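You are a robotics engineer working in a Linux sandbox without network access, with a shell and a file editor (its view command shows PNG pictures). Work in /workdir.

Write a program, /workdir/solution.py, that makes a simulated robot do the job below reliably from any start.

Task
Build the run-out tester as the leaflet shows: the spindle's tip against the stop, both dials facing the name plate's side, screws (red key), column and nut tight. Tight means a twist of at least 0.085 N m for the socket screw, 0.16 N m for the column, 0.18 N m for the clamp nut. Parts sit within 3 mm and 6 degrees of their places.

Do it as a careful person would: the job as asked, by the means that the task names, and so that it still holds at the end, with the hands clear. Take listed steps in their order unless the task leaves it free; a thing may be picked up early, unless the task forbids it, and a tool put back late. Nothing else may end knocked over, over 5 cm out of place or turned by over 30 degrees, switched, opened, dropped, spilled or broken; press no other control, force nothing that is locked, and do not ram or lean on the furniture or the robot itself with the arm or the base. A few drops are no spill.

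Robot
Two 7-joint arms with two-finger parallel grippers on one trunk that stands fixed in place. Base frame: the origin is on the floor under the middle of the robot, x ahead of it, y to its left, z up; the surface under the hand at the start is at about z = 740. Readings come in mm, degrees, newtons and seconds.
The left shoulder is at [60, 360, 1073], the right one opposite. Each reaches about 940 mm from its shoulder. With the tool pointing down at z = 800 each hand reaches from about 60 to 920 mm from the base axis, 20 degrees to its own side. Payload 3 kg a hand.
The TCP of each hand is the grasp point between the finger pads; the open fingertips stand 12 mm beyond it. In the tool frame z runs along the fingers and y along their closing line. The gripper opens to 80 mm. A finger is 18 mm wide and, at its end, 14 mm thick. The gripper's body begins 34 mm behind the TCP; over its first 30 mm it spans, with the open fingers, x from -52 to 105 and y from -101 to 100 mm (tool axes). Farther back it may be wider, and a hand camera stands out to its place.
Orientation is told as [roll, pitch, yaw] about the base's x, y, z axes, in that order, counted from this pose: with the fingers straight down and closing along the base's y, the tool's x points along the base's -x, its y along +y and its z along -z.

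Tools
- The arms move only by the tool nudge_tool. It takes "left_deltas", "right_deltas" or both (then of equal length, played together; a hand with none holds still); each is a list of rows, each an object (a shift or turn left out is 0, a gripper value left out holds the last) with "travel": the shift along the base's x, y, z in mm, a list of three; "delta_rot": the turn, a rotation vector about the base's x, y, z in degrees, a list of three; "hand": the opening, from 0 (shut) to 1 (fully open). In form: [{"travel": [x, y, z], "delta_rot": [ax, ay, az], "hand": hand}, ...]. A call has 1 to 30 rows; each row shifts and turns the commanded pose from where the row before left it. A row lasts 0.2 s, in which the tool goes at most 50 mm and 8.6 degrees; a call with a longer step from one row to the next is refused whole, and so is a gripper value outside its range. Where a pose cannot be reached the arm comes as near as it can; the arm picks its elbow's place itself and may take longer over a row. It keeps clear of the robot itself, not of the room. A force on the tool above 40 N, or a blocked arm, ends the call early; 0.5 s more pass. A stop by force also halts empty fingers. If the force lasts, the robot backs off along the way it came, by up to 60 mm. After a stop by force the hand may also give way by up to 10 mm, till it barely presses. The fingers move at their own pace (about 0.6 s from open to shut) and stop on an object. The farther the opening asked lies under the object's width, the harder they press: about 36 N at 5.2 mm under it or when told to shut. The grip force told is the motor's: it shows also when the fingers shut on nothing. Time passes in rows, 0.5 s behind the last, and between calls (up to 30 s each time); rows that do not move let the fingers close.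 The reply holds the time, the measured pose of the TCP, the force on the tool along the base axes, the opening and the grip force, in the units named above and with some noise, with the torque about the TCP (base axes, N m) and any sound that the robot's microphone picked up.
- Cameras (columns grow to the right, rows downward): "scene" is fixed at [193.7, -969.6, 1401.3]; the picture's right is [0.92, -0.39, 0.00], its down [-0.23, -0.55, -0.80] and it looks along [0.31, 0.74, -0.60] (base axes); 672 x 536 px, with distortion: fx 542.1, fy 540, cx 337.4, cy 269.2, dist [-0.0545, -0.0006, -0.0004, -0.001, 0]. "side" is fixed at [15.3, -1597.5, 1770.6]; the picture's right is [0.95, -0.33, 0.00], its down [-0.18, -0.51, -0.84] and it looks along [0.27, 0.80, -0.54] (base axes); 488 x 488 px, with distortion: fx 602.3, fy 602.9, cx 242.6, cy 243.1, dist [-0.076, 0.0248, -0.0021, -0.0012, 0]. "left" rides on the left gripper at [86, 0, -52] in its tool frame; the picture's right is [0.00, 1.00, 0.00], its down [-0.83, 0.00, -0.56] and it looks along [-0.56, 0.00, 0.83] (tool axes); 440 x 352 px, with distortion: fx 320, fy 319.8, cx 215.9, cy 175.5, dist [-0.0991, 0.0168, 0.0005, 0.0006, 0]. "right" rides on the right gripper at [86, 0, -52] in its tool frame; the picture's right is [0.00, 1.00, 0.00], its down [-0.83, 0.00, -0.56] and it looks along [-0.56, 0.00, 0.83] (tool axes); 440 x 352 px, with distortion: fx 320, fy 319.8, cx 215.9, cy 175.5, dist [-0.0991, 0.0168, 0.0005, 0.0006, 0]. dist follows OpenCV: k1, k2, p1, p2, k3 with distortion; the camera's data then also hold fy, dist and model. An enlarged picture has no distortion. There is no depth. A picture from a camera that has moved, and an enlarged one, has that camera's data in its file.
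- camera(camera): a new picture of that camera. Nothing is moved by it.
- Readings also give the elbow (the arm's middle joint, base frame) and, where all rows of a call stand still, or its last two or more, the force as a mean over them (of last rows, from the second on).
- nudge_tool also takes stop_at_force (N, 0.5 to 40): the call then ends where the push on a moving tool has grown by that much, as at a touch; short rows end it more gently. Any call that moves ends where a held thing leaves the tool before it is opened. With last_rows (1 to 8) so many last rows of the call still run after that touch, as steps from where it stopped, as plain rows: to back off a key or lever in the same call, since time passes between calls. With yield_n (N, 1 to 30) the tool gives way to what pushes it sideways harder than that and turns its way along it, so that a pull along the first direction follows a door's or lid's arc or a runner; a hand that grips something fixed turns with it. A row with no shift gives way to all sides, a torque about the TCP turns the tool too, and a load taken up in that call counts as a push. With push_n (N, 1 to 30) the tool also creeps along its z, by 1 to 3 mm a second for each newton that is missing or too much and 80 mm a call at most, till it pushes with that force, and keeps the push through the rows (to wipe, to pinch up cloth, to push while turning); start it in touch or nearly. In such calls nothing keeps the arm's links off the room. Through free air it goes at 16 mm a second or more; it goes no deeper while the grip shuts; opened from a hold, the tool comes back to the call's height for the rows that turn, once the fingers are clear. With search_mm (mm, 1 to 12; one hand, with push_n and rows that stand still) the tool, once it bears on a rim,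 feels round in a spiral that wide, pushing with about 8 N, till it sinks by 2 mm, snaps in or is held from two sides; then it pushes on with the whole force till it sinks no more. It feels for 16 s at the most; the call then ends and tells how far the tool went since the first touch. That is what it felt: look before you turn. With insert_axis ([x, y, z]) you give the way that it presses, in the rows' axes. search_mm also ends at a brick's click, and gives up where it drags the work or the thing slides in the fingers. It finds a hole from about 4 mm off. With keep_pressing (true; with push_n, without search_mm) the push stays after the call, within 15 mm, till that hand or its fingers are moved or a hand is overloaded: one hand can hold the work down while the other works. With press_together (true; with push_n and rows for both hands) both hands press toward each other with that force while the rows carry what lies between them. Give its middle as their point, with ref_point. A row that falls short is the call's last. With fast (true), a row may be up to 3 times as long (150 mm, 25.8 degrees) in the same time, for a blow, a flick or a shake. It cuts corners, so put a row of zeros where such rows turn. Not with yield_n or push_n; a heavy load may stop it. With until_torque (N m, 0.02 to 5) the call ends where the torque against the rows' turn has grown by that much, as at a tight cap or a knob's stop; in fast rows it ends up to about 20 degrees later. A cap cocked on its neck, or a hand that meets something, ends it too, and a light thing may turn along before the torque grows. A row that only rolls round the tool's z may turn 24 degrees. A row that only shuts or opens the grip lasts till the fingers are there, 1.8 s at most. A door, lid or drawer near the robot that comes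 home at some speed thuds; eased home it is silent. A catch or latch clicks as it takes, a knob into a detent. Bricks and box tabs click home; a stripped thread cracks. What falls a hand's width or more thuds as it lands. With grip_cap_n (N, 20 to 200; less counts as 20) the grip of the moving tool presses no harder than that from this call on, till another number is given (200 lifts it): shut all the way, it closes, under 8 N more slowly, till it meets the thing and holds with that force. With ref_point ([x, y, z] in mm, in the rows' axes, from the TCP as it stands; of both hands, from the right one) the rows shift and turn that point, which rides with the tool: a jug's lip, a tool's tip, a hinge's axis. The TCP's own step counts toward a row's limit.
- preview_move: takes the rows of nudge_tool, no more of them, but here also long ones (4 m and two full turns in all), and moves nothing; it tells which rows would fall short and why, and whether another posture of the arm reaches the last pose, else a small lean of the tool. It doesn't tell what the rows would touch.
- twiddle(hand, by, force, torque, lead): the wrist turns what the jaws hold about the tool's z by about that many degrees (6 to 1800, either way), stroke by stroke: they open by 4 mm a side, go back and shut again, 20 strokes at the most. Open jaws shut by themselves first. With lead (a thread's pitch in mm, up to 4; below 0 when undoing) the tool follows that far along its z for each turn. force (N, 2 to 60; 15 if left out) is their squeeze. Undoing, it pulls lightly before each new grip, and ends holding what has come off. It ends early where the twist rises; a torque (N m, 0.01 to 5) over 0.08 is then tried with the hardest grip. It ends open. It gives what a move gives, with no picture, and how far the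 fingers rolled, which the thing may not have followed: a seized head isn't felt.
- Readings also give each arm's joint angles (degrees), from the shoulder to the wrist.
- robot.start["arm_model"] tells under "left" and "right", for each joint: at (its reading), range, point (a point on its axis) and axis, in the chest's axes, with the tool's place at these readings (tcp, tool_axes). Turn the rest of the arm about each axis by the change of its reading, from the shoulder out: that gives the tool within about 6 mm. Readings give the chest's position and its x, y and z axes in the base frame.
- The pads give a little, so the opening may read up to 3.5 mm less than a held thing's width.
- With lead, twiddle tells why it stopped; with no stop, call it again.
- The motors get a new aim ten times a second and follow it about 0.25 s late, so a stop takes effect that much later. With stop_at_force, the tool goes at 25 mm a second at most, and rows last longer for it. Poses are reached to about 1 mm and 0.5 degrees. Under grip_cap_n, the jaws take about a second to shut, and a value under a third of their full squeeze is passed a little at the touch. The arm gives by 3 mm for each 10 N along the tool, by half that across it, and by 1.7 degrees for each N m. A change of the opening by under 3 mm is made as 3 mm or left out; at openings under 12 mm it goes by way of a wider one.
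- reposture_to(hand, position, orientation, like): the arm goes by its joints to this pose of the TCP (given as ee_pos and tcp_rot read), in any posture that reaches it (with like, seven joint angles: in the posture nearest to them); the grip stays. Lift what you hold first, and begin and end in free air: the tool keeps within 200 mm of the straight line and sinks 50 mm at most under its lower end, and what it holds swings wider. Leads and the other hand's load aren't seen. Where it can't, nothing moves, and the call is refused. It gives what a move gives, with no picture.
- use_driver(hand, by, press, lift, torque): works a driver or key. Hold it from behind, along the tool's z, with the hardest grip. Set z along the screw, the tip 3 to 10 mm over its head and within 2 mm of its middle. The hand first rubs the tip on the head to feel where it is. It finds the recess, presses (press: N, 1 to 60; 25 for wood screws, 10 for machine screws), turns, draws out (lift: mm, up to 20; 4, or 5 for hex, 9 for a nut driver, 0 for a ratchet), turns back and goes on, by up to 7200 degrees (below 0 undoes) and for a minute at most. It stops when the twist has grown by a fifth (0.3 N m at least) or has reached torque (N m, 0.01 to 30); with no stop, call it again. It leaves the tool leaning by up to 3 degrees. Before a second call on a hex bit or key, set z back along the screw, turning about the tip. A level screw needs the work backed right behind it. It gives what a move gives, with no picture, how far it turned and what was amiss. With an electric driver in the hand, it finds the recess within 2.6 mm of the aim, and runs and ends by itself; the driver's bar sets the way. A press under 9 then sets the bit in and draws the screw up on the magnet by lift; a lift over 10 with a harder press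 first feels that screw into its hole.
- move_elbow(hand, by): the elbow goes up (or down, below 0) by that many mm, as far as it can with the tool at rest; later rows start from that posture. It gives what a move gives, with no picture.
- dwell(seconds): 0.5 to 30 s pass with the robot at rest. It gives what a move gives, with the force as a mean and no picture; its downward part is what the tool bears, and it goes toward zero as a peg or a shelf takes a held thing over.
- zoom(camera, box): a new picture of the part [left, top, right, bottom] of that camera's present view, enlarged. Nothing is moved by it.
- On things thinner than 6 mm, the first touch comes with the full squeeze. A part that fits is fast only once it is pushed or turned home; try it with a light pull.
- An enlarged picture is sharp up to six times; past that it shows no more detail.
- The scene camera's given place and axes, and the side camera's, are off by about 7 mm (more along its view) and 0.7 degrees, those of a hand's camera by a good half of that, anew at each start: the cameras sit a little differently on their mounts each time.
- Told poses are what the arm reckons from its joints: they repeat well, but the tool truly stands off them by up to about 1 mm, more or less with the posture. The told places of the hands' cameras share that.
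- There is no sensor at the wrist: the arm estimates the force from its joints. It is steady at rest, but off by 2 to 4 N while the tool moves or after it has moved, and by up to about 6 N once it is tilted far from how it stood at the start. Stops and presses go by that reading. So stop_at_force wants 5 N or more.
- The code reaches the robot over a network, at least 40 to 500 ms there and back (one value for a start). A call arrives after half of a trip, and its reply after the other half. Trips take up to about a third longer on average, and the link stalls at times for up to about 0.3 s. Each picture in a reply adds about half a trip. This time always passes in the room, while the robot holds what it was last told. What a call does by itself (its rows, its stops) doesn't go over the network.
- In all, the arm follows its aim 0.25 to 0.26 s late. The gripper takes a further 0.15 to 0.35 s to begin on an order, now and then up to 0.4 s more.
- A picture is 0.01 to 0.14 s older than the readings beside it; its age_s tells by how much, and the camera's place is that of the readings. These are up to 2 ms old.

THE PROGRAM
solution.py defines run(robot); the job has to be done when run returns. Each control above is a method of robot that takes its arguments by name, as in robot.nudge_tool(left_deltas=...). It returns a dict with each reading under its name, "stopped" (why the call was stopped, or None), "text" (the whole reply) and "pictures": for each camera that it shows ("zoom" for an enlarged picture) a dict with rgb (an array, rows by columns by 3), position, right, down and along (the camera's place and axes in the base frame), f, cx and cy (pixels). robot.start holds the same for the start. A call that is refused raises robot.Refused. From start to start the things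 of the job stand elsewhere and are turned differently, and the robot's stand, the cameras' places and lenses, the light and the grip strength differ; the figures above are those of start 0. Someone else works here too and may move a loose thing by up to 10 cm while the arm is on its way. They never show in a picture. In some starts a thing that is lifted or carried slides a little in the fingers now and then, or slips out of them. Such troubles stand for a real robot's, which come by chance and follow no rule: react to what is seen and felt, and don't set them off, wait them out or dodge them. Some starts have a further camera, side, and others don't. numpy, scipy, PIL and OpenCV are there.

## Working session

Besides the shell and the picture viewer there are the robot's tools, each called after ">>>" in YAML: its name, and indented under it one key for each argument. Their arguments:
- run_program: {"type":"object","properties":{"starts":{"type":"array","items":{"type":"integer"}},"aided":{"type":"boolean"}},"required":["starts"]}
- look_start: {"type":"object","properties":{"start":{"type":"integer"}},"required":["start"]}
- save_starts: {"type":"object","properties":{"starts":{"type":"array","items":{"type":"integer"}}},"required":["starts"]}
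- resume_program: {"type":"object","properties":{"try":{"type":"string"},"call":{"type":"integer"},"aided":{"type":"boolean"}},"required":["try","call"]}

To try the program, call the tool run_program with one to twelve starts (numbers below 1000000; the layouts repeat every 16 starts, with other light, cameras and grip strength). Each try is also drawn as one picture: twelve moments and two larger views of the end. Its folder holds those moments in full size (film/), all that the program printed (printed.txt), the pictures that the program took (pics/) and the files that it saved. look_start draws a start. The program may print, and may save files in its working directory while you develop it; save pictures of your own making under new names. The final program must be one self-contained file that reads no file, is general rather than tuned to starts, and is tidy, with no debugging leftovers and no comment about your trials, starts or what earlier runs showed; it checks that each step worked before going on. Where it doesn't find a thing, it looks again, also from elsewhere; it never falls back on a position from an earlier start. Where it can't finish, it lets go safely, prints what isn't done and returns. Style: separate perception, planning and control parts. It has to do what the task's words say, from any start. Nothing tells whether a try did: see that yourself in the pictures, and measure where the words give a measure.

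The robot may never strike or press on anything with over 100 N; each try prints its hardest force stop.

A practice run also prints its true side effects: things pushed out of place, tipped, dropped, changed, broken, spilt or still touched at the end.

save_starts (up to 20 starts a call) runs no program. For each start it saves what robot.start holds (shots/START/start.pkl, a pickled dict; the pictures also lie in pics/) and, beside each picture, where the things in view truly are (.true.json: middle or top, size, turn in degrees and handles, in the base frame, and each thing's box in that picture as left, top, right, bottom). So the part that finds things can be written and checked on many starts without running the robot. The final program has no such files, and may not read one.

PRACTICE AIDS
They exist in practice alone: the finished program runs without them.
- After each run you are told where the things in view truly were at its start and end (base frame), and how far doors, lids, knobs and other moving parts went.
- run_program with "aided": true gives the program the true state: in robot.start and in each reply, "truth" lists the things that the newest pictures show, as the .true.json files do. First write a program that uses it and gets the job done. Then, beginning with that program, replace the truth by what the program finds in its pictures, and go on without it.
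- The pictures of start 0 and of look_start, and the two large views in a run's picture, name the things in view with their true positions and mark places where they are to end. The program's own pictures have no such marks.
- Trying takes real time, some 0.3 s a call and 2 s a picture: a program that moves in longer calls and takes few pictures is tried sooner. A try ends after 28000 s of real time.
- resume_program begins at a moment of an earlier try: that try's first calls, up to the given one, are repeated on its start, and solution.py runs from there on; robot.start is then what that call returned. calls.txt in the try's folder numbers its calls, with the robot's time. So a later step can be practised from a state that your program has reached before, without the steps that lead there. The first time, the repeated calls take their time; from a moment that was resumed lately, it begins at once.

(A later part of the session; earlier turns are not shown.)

```bash
cd /workdir && ls -la . src dev && wc -l src/*
```

```text
.:
total 168
drwxr-xr-x  8 agent agent   4096 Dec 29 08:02 .
drwxr-xr-x 22 root  root    4096 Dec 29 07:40 ..
drwxr-xr-x  2 agent agent   4096 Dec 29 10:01 dev
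drwxr-xr-x  2 agent agent   4096 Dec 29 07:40 pics
drwxr-xr-x 35 agent agent   4096 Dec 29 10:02 runs
drwxr-xr-x 18 agent agent   4096 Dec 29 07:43 shots
-rw-r--r--  1 agent agent 132273 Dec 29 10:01 solution.py
drwxr-xr-x  2 agent agent   4096 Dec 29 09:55 src
drwxr-xr-x  3 agent agent   4096 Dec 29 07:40 start0

dev:
total 120
drwxr-xr-x 2 agent agent 4096 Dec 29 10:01 .
drwxr-xr-x 8 agent agent 4096 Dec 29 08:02 ..
-rw-r--r-- 1 agent agent  301 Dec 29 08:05 build.py
-rw-r--r-- 1 agent agent 2181 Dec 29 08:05 collect.py
-rw-r--r-- 1 agent agent  989 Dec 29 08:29 dbg.py
-rw-r--r-- 1 agent agent 6365 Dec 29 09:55 debug.py
-rw-r--r-- 1 agent agent 5721 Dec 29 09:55 dry.py
-rw-r--r-- 1 agent agent  158 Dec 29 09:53 edit.py
-rw-r--r-- 1 agent agent 1925 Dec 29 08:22 lib.py
-rw-r--r-- 1 agent agent 8606 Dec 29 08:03 measure.py
-rw-r--r-- 1 agent agent 1652 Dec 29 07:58 mini.py
-rw-r--r-- 1 agent agent  896 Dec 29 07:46 mont.py
-rw-r--r-- 1 agent agent  457 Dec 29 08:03 mount0.pkl
-rwxr-xr-x 1 agent agent  272 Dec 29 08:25 par.sh
-rw-r--r-- 1 agent agent 1884 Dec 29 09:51 rv.py
-rw-r--r-- 1 agent agent  693 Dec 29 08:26 show.py
-rw-r--r-- 1 agent agent 1315 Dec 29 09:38 t_conf.py
-rw-r--r-- 1 agent agent 2679 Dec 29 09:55 t_fix.py
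-rw-r--r-- 1 agent agent 1967 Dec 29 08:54 t_plan.py
-rw-r--r-- 1 agent agent 1151 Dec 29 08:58 why.py
-rw-r--r-- 1 agent agent 2189 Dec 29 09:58 whynot.py
-rw-r--r-- 1 agent agent 2438 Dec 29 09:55 x_exp.py
-rw-r--r-- 1 agent agent 1459 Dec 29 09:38 x_ins.py
-rw-r--r-- 1 agent agent 1144 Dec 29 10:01 x_near.py
-rw-r--r-- 1 agent agent  466 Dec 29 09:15 x_survey.py
-rw-r--r-- 1 agent agent 1109 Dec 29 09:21 x_vee.py

src:
total 160
drwxr-xr-x 2 agent agent  4096 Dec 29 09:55 .
drwxr-xr-x 8 agent agent  4096 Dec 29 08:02 ..
-rw-r--r-- 1 agent agent   327 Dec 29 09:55 00_head.py
-rw-r--r-- 1 agent agent 12570 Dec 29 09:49 10_geometry.py
-rw-r--r-- 1 agent agent  7942 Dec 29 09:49 20_models.py
-rw-r--r-- 1 agent agent 10728 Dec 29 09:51 30_view.py
-rw-r--r-- 1 agent agent  6464 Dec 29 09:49 35_fit.py
-rw-r--r-- 1 agent agent 20350 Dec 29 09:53 40_search.py
-rw-r--r-- 1 agent agent  5564 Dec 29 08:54 50_kinematics.py
-rw-r--r-- 1 agent agent  6855 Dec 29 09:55 55_world.py
-rw-r--r-- 1 agent agent 16429 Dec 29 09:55 60_grasps.py
-rw-r--r-- 1 agent agent  4156 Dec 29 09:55 70_control.py
-rw-r--r-- 1 agent agent  6400 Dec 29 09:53 75_motion.py
-rw-r--r-- 1 agent agent 16874 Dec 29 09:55 80_looking.py
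-rw-r--r-- 1 agent agent  6518 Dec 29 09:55 85_handling.py
-rw-r--r-- 1 agent agent  3557 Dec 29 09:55 88_fitting.py
    11 src/00_head.py
   291 src/10_geometry.py
   158 src/20_models.py
   215 src/30_view.py
   116 src/35_fit.py
   358 src/40_search.py
   111 src/50_kinematics.py
   135 src/55_world.py
   312 src/60_grasps.py
   101 src/70_control.py
   111 src/75_motion.py
   297 src/80_looking.py
   139 src/85_handling.py
    77 src/88_fitting.py
  2432 total
```

```bash
cd /workdir && cat src/00_head.py src/10_geometry.py src/20_models.py
```

```text
"""Builds the run-out tester with two arms and their hand cameras."""

import contextlib
import itertools
from dataclasses import dataclass, field, replace
from functools import cached_property, lru_cache

import cv2
import numpy as np
from scipy.spatial import ConvexHull, cKDTree
from scipy.spatial.transform import Rotation
# ======================================================================================
# Geometry: poses are 4 x 4 matrices, lengths millimetres, angles degrees
# ======================================================================================

X, Y, Z = np.eye(3)


def unit(v):
    v = np.asarray(v, float)
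    return v / np.maximum(np.linalg.norm(v, axis=-1, keepdims=True), 1e-12)


def turn(axis, degrees):
    """The rotation matrix of a turn about an axis."""
    return cv2.Rodrigues(unit(axis) * np.radians(degrees))[0]


def aligning(a, b):
    """The smallest rotation that takes the direction a to b."""
    axis = np.cross(unit(a), unit(b))
    return turn(axis if np.linalg.norm(axis) > 1e-9 else frame(a, X)[:, 0], angle_between(a, b))


def rotvec(R):
    return Rotation.from_matrix(R).as_rotvec(degrees=True)


def angle_between(a, b):
    return float(np.degrees(np.arccos(np.clip(unit(a) @ unit(b), -1, 1))))


def pose(p=(0, 0, 0), R=None):
    T = np.eye(4)
    T[:3, 3] = p
    if R is not None:
        T[:3, :3] = R
    return T


def spin(axis, degrees):
    """The pose that is only a turn."""
    return pose(R=turn(axis, degrees))


def frame(z, x):
    """The rotation whose z axis is z and whose x axis is as near to x as can be."""
    z = unit(z)
    x = np.asarray(x, float) - z * (z @ x)
    if np.linalg.norm(x) < 1e-6:
        x = np.cross(z, X if abs(z[0]) < 0.9 else Y)
    x = unit(x)
    return np.column_stack([x, np.cross(z, x), z])


def inverse(T):
    return pose(-T[:3, :3].T @ T[:3, 3], T[:3, :3].T)


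def apply(T, points):
    return np.asarray(points, float) @ T[:3, :3].T + T[:3, 3]


def shifted(T, d):
    """The pose moved by d along the base's axes."""
    return pose(T[:3, 3] + d, T[:3, :3])


def backed(T, distance):
    """The pose moved back along its own z axis."""
    return shifted(T, -distance * T[:3, 2])


def twisted(T, step, about):
    """The pose moved by step[:3] and turned by step[3:] (radians) about a point."""
    R = cv2.Rodrigues(np.asarray(step[3:], float))[0]
    return pose(R @ (T[:3, 3] - about) + about + step[:3], R @ T[:3, :3])


def gap(A, B):
    """The distance and the angle between two poses."""
    cosine = (np.trace(A[:3, :3].T @ B[:3, :3]) - 1) / 2
    return float(np.linalg.norm(A[:3, 3] - B[:3, 3])), float(np.degrees(np.arccos(np.clip(cosine, -1, 1))))


def heading(v):
    return float(np.degrees(np.arctan2(v[1], v[0])))


def rectangle(xs, ys, z):
    return np.array([[xs[0], ys[0], z], [xs[1], ys[0], z], [xs[1], ys[1], z], [xs[0], ys[1], z]], float)


def thinned(points, step):
    """One point for each cell of a grid."""
    return points[np.unique(np.floor(points / step).astype(int), axis=0, return_index=True)[1]]


def scatter(triangles, count):
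    """Points spread evenly over triangles, and the number of the triangle that each lies on."""
    a, b, c = triangles.transpose(1, 0, 2)
    areas = np.cumsum(np.linalg.norm(np.cross(b - a, c - a), axis=1))
    k = np.arange(count) + 0.5
    on = np.searchsorted(areas, k / count * areas[-1])
    u, v = np.sqrt(k * 0.754878 % 1)[:, None], (k * 0.569840 % 1)[:, None]
    return a[on] * (1 - u) + b[on] * u * (1 - v) + c[on] * u * v, on


class Shape:
    """A rigid thing: edges and coloured spots for the cameras, convex solids for sight lines and room."""

    FACETS = 14

    def __init__(self, spacing, colour):
        self.spacing, self.colour = spacing, colour
        self.points, self.tangents = np.zeros((0, 3)), np.zeros((0, 3))
        self.limb_centres, self.limb_axes, self.limb_radii = np.zeros((0, 3)), np.zeros((0, 3)), np.zeros(0)
        self.planes, self.first_plane = np.zeros((0, 4)), []
        self.solids, self.holes = [], []

    def paint(self, colour):
        """Sets the colour of the solids that are added next."""
        self.colour = colour
        return self

    def _steps(self, length, least=1):
        n = max(least, int(round(length / self.spacing)))
        return (np.arange(n) + 0.5) / n

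    def _edge(self, points, tangents):
        self.points = np.vstack([self.points, points])
        self.tangents = np.vstack([self.tangents, np.broadcast_to(tangents, np.shape(points))])

    def solid(self, corners):
        hull = ConvexHull(corners)
        self.first_plane.append(len(self.planes))
        self.planes = np.vstack([self.planes, np.unique(hull.equations.round(4), axis=0)])
        self.solids.append((hull, self.colour))
        return self

    def line(self, a, b):
        a, b = np.asarray(a, float), np.asarray(b, float)
        self._edge(a + np.outer(self._steps(np.linalg.norm(b - a)), b - a), unit(b - a))
        return self

    def loop(self, corners):
        for a, b in zip(corners, np.roll(corners, -1, axis=0)):
            self.line(a, b)
        return self

    def circle(self, centre, radius, axis=Z):
        R = frame(axis, X)
        a = 2 * np.pi * self._steps(2 * np.pi * radius, least=12)
        self._edge(centre + radius * (np.outer(np.cos(a), R[:, 0]) + np.outer(np.sin(a), R[:, 1])),
                   np.outer(-np.sin(a), R[:, 0]) + np.outer(np.cos(a), R[:, 1]))
        return self

    def prism(self, outline, along, pieces=None):
        """An outline swept along a vector; pieces lists its convex parts by corner numbers."""
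        outline = np.asarray(outline, float)
        self.loop(outline).loop(outline + along)
        for corner in outline:
            self.line(corner, corner + along)
        for piece in pieces or [range(len(outline))]:
            self.solid(np.vstack([outline[list(piece)], outline[list(piece)] + along]))
        return self

    def box(self, xs, ys, zs):
        return self.prism(rectangle(xs, ys, zs[0]), Z * (zs[1] - zs[0]))

    def turned(self, *sections, centre=(0, 0, 0), axis=Z):
        """Coaxial cylinders, each as (radius, from, to, chamfer at from, chamfer at to)."""
        R, centre = frame(axis, X), np.asarray(centre, float)
        a = 2 * np.pi * np.arange(self.FACETS) / self.FACETS
        ring = np.outer(np.cos(a), R[:, 0]) + np.outer(np.sin(a), R[:, 1])
        for radius, z0, z1, c0, c1 in sections:
            for r, z in ((radius - c0 / 2, z0 + c0 / 2), (radius - c1 / 2, z1 - c1 / 2)):
                self.circle(centre + z * R[:, 2], r, axis)
            rims = [(radius - c0, z0), (radius, z0 + c0), (radius, z1 - c1), (radius - c1, z1)]
            self.solid(np.vstack([centre + z * R[:, 2] + r * ring for r, z in rims]))
            self.sides(centre + (z0 + c0) * R[:, 2], centre + (z1 - c1) * R[:, 2], radius)
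        return self

    def sides(self, a, b, radius):
        """The two outlines of a cylinder from a to b, which depend on where it is seen from."""
        centres = a + np.outer(self._steps(np.linalg.norm(b - a)), b - a)
        for side in (radius, -radius):
            self.limb_centres = np.vstack([self.limb_centres, centres])
            self.limb_axes = np.vstack([self.limb_axes, np.tile(unit(b - a), (len(centres), 1))])
            self.limb_radii = np.append(self.limb_radii, np.full(len(centres), side))
        return self

    def rounded_box(self, xs, ys, zs, radius):
        inner = np.array(list(itertools.product(*((low + radius, high - radius) for low, high in (xs, ys, zs)))))
        for a, b in itertools.combinations(inner, 2):
            if np.count_nonzero(a - b) == 1:
                self.sides(a, b, radius)
        ways = unit([way for way in itertools.product((-1, 0, 1), repeat=3) if any(way)])
        return self.solid((inner[:, None] + radius * ways).reshape(-1, 3))

    def hole(self, centre, radius):
        self.holes.append((np.asarray(centre, float), radius))
        return self.circle(self.holes[-1][0], radius)

    @cached_property
    def corners(self):
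        return np.vstack([hull.points[hull.vertices] for hull, _ in self.solids])

    @cached_property
    def centre(self):
        return (self.corners.min(0) + self.corners.max(0)) / 2

    @cached_property
    def radius(self):
        return float(np.linalg.norm(self.corners - self.centre, axis=1).max())

    @cached_property
    def skin(self):
        """Points along the edges of all solids."""
        step = 2.0 if self.radius < 100 else 4.0
        lines = [self.corners]
        for hull, _ in self.solids:
            for face, neighbours in enumerate(hull.neighbors):
                for k, other in enumerate(neighbours):
                    if other > face and hull.equations[face, :3] @ hull.equations[other, :3] < 0.999:
                        a, b = hull.points[np.delete(hull.simplices[face], k)]
                        lines.append(np.linspace(a, b, int(np.linalg.norm(b - a) / step) + 2))
        return thinned(np.vstack(lines), 0.8 * step)

    @cached_property
    def bottoms(self):
        """The directions, in the shape's axes, that point down when it lies at rest."""
        weight = np.average([hull.points[hull.vertices].mean(0) for hull, _ in self.solids], axis=0,
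                            weights=[hull.volume for hull, _ in self.solids])
        faces = ConvexHull(self.corners).equations
        feet = weight - faces[:, :3] * (faces[:, :3] @ weight + faces[:, 3])[:, None]
        return faces[(feet @ faces[:, :3].T + faces[:, 3]).max(axis=1) < 1e-3, :3]

    @cached_property
    def spots(self):
        """Spots on the outside: their places, normals and colours, and the area that each stands for."""
        triangles = np.vstack([hull.points[hull.simplices] for hull, _ in self.solids])
        normals = np.vstack([hull.equations[:, :3] for hull, _ in self.solids])
        colours = np.concatenate([np.full(len(hull.simplices), colour) for hull, colour in self.solids])
        points, on = scatter(triangles, 360)
        outside = self.distance(points + 0.1 * normals[on]) > 0.05
        area = sum(hull.area for hull, _ in self.solids) / len(points)
        return points[outside], normals[on][outside], colours[on][outside], area

    def outline(self, eye, stride=1):
        """The edge points that show from eye, with their tangents; the sides of cylinders included."""
        ray = eye - self.limb_centres
        ray -= self.limb_axes * np.sum(ray * self.limb_axes, axis=1, keepdims=True)
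        sine = np.clip(np.abs(self.limb_radii) / (np.linalg.norm(ray, axis=1) + 1e-9), 0, 1)[:, None]
        ray = unit(ray)
        limbs = (self.limb_centres + np.abs(self.limb_radii)[:, None] * sine * ray
                 + self.limb_radii[:, None] * np.sqrt(1 - sine ** 2) * np.cross(self.limb_axes, ray))
        points = np.vstack([self.points, limbs])[::stride]
        tangents = np.vstack([self.tangents, self.limb_axes])[::stride]
        seen = ~self.hides(points, eye) & (np.abs(np.sum(unit(eye - points) * tangents, axis=1)) < 0.96)
        return points[seen], tangents[seen]

    def face(self, eye):
        """The spots that show from eye, with their normals, their colours and the areas that they cover."""
        points, normals, colours, area = self.spots
        facing = np.sum(unit(eye - points) * normals, axis=1)
        seen = facing > 0.1
        seen[seen] = ~self.hides(points[seen], eye)
        return points[seen], normals[seen], colours[seen], area * facing[seen]

    def halo(self, eye, points, tangents, width):
        """Points a little outside the silhouette, beside those of the edge points that lie on it."""
        aside = width * unit(np.cross(points - eye, tangents))
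        beside = np.vstack([points + aside, points - aside])
        return beside[~self.hides(beside + unit(beside - eye) * 2 * self.radius, eye, -0.6 * width)]

    def hides(self, points, eye, shrink=0.15):
        """Which points lie in or behind this shape as seen from eye; the camera's own housing hides nothing."""
        eye = eye + 30 * unit(points - eye)
        normals = self.planes[:, :3].astype(np.float32)
        depth = -(points.astype(np.float32) @ normals.T + (self.planes[:, 3] + shrink).astype(np.float32))
        slope = (eye - points).astype(np.float32) @ normals.T
        slope[np.abs(slope) < 1e-6] = 1e-6
        t = depth / slope
        enter = np.maximum.reduceat(np.where(slope < 0, t, 0), self.first_plane, axis=1)
        leave = np.minimum.reduceat(np.where(slope > 0, t, 1), self.first_plane, axis=1)
        return (leave > enter).any(axis=1)

    def distance(self, points):
        """A lower bound of the points' distance from the shape, negative inside."""
        d = points @ self.planes[:, :3].T + self.planes[:, 3]
        return np.maximum.reduceat(d, self.first_plane, axis=1).min(axis=1)
# ======================================================================================
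# Models: the kit, its surroundings and the hand. A part's z axis points up once it is built in
# ======================================================================================

DARK, LIGHT, GREEN, GOLD, BLUE, RED, WOOD, BENCH, GREY = COLOURS = range(9)
SOFT = -1       # stands for the colour of cloth, which may be brushed

TABLE_Z, BOARD_Z, BASE_Z = 740.0, 750.0, 762.0
POCKET_XS, POCKET_DEPTH, VEE_Y, SCREW_Y = (-50.0, 38.0), 5.0, -22.0, -51.0
COLUMN_XY, ROD_XY, STOP_XY = (-6.0, 48.0), (-6.0, 14.0), (-72.5, VEE_Y)


def base_shape():
    shape = Shape(3, GREY).box((-100, 100), (-75, 75), (-14, 0)).box((-104, 104), (-79, 79), (-22, -14))
    shape.spacing = 1.5
    for x in POCKET_XS:
        shape.loop(rectangle((x - 7.3, x + 7.3), (-60.3, -6.7), 0))
    for xy, radius in ((COLUMN_XY, 4.9), (ROD_XY, 4.1), (STOP_XY, 4.1)):
        shape.hole((*xy, 0), radius)
    return shape


def vee_board_shape():
    shape = Shape(4, WOOD).box((-135, 135), (-155, 155), (-10, 0))
    shape.box((-110, 110), (11, 39), (0, 20.5)).box((60, 110), (-104, -76), (0, 50))
    for x, ys in itertools.product((-50, 34), ((94, 104.5), (115.5, 126))):
        shape.box((x - 4, x + 4), ys, (0, 25))
    shape.spacing = 2
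    return shape.hole((-85, 25, 20.5), 3.3).hole((-35, 25, 20.5), 3.3)


def gauge_board_shape():
    shape = Shape(4, WOOD).box((-135, 135), (-155, 155), (-10, 0))
    shape.box((-110, 110), (96.5, 124.5), (0, 46)).box((50, 110), (2, 38), (0, 16.5))
    for x in (-86.5, -20):
        shape.box((x - 4, x + 4), (-135, -50.5), (0, 10))
    shape.spacing = 2
    for x, y, radius, height in ((0, 20, 8, 12), (-70, 20, 3.5, 5), (80.5, -90.5, 3.5, 5)):
        shape.turned((radius, 0, height, 0, 0), centre=(x, y, 0))
    for centre, radius in (((-70, 110.5, 46), 4.5), ((0, 110.5, 46), 4.5), ((80, 20, 16.5), 5.4)):
        shape.hole(centre, radius)
    return shape


def leaflet_shape():
    sheet = rectangle((-210, 210), (0, 297), 0) @ turn(X, 63).T
    return Shape(8, GREY).loop(sheet).solid(np.vstack([sheet, rectangle((-210, 210), (0, 135), 0)]))


def vee_shape():
    profile = [(15, 0), (15, 34), (7, 34), (0, 27), (-7, 34), (-15, 34), (-15, 9.4), (-38, 9.4), (-38, 0)]
    shape = Shape(1.2, GREEN).prism([(-7, y, z) for y, z in profile], X * 14, [(0, 1, 2, 3), (0, 3, 4, 5, 6), (0, 6, 7, 8)])
    return shape.circle(np.array([0, -29, 9.4]), 3.3).circle(np.array([0, -29, 0]), 3.3)


def arm_shape():
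    outline = [(-16, 16), (16, 16), (16, -60), (36, -60), (36, -80), (-36, -80), (-36, -60), (-16, -60)]
    shape = Shape(2, BLUE).prism([(x, y, 0) for x, y in outline], Z * 12, [(0, 1, 2, 7), (3, 4, 5, 6)])
    for (x, y, radius), z in itertools.product(((0, 0, 9.3), (0, -34, 4.3), (-23, -70, 4.2), (23, -70, 4.2)), (0, 12)):
        shape.circle(np.array([x, y, z]), radius)
    return shape


def dial_shape():
    shape = Shape(1.5, LIGHT).turned((20, -9, 6.6, 0.7, 0), (18.8, 8.5, 9.2, 0, 0), axis=-Y)
    shape.turned((7, -26, -19, 0.4, 0), (4, -48, -26, 0.8, 0), (1.6, -68, -48, 1, 0))
    return shape.paint(DARK).turned((21, 6.6, 9, 0, 0.4), axis=-Y).turned((3.25, 19.5, 28, 0, 0.5))


def key_shape():
    return Shape(2, RED).rounded_box((-33, 33), (-7.5, 7.5), (97, 112), 4).paint(DARK).turned((2.6, 0, 97, 0, 0))


def ring_shape(colour, bore, *sections):
    shape = Shape(1.2, colour).turned(*sections)
    return shape.circle(Z * sections[0][1], bore).circle(Z * sections[-1][2], bore)


@dataclass(eq=False)
class Kind:
    """A sort of thing. round: alike all round its z axis; flip: an axis about which half a turn changes nothing."""
    name: str
    shape: Shape
    colour: int
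    count: int = 1
    round: bool = False
    flip: np.ndarray = None

    def likenesses(self, T):
        """The poses that look just like T, the most upright first; turns of a round thing are left out."""
        if self.flip is None:
            return [T]
        flipped = T @ pose(self.shape.centre) @ spin(self.flip, 180) @ pose(-self.shape.centre)
        return [T, flipped] if T[2, 2] >= flipped[2, 2] - 1e-9 else [flipped, T]


BASE = Kind("base", base_shape(), GREY)
VEE_BOARD = Kind("vee board", vee_board_shape(), WOOD)
GAUGE_BOARD = Kind("gauge board", gauge_board_shape(), WOOD)
LEAFLET = Kind("leaflet", leaflet_shape(), GREY)
VEE = Kind("vee block", vee_shape(), GREEN, count=2)
SCREW = Kind("socket screw", Shape(0.7, DARK).turned((2.85, 0, 16, 0.8, 0), (4.95, 16, 22, 0.3, 0.5)),
             DARK, count=2, round=True)
KEY = Kind("key", key_shape(), RED, flip=Z)
ROD = Kind("guide rod", Shape(1.5, LIGHT).turned((4, 0, 100, 1, 1)), LIGHT, round=True, flip=X)
STOP = Kind("end stop", Shape(1.2, GOLD).turned((4, 0, 14, 1, 0), (6, 14, 52, 0, 0.8)), GOLD, round=True)
SPINDLE = Kind("spindle", Shape(1.5, LIGHT).turned((4, 0, 114, 1, 0), (5.9, 114, 140, 0.5, 1)), LIGHT, round=True)
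COLUMN = Kind("column", Shape(1.5, LIGHT).turned((4.8, -12.5, 0, 1, 0), (14.3, 0, 12, 0.7, 0.7), (9, 12, 73, 0, 1),
                                                 (3.8, 73, 94, 0, 1)), LIGHT, round=True)
SLEEVE = Kind("sleeve", ring_shape(DARK, 9.4, (14, 0, 50, 0.6, 0.6)), DARK, round=True, flip=X)
ARM = Kind("gauge arm", arm_shape(), BLUE, flip=Y)
WASHER = Kind("washer", ring_shape(GOLD, 4.4, (14, 0, 8, 0.6, 0.6)), GOLD, round=True, flip=X)
NUT = Kind("clamp nut", ring_shape(DARK, 4.1, (10, 0, 5, 0.5, 0), (16.2, 5, 20, 0.7, 0.7)), DARK, round=True)
DIAL = Kind("dial", dial_shape(), LIGHT, count=2)
PARTS = (ARM, KEY, VEE, STOP, WASHER, DIAL, COLUMN, SPINDLE, ROD, SLEEVE, NUT, SCREW)
HOME = {kind: VEE_BOARD if kind in (VEE, SCREW, KEY, ROD, STOP, SPINDLE) else GAUGE_BOARD for kind in PARTS}

# Where the boards hold a part when it is stowed.
HOLDERS = {
    KEY: [(VEE_BOARD, pose((85, -90, 0)))],
    ROD: [(VEE_BOARD, pose((85, 25, 0)))],
    STOP: [(VEE_BOARD, pose((25, 25, 6)))],
    SPINDLE: [(VEE_BOARD, pose((-70, 110, 20), frame(X, Y)))],
    SCREW: [(VEE_BOARD, pose((x, 25, 4.5))) for x in (-85, -35)],
    ARM: [(GAUGE_BOARD, pose((-20, -92.5, 10), turn(Z, -90)))],
    COLUMN: [(GAUGE_BOARD, pose((80, 20, 16.5)))],
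    DIAL: [(GAUGE_BOARD, pose((x, 110.5, 72), turn(Z, yaw))) for x in (-70, 0) for yaw in (0, 180)],
}


# Edges on the side of a fingertip that faces the camera, as (mm from the pad's face, z) at both ends.
FINGER_MARKS = (((9.2, -5), (9.2, 7)), ((14.3, -5), (14.3, 7)), ((1, 8.95), (8, 8.95)), ((10, 9.15), (13, 9.15)),
                ((1, -6.2), (6.5, -6.2)))


def hand_shape(opening):
    """The gripper, its camera and the last link, in the tool's frame. Its edges are marks on the fingertips."""
    return hand_kind(round(opening)).shape


@lru_cache(maxsize=None)
def hand_kind(opening):
    shape = Shape(3, DARK)
    for sign in (-1, 1):
        def slab(half_x, inner, outer, z):
            return rectangle((-half_x, half_x), (sign * (opening / 2 + inner), sign * (opening / 2 + outer)), z)
        shape.solid(np.vstack([slab(6.5, 0, 13, 12), slab(9, 0, 14.5, 9.5), slab(9, 0, 14.5, -6)]))
        shape.solid(np.vstack([slab(9, 6, 14.5, -6), slab(10.5, 16, 26, -23)]))
        shape.solid(np.vstack([slab(10.5, 11, 26, -23), slab(10.5, 11, 26, -34)]))
    shape.box((-21, 21), (-102, 102), (-100, -34)).box((-52, -21), (-15, 15), (-100, -40))
    shape.solid(np.array([(x, y, z) for y in (-14, 14) for x, z in ((90, -46), (112, -68), (96, -83), (73, -62))]))
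    shape.solid(np.array([(x, y, z) for y in (-7, 7) for x, z in ((21, -89), (21, -104), (80, -66), (85, -78))]))
    shape.turned((46, -215, -100, 0, 0)).box((-15, 15), (-104, -60), (-122, -100))
    shape.solid(np.vstack([rectangle((0, 100), (-32, 32), z) for z in (-148, -110)]) @ turn(Z, 135).T)
    shape.spacing = 0.8
    for sign, ends in itertools.product((-1, 1), FINGER_MARKS):
        shape.line(*((9, sign * (opening / 2 + y), z) for y, z in ends))
    return Kind("hand", shape, DARK)
```

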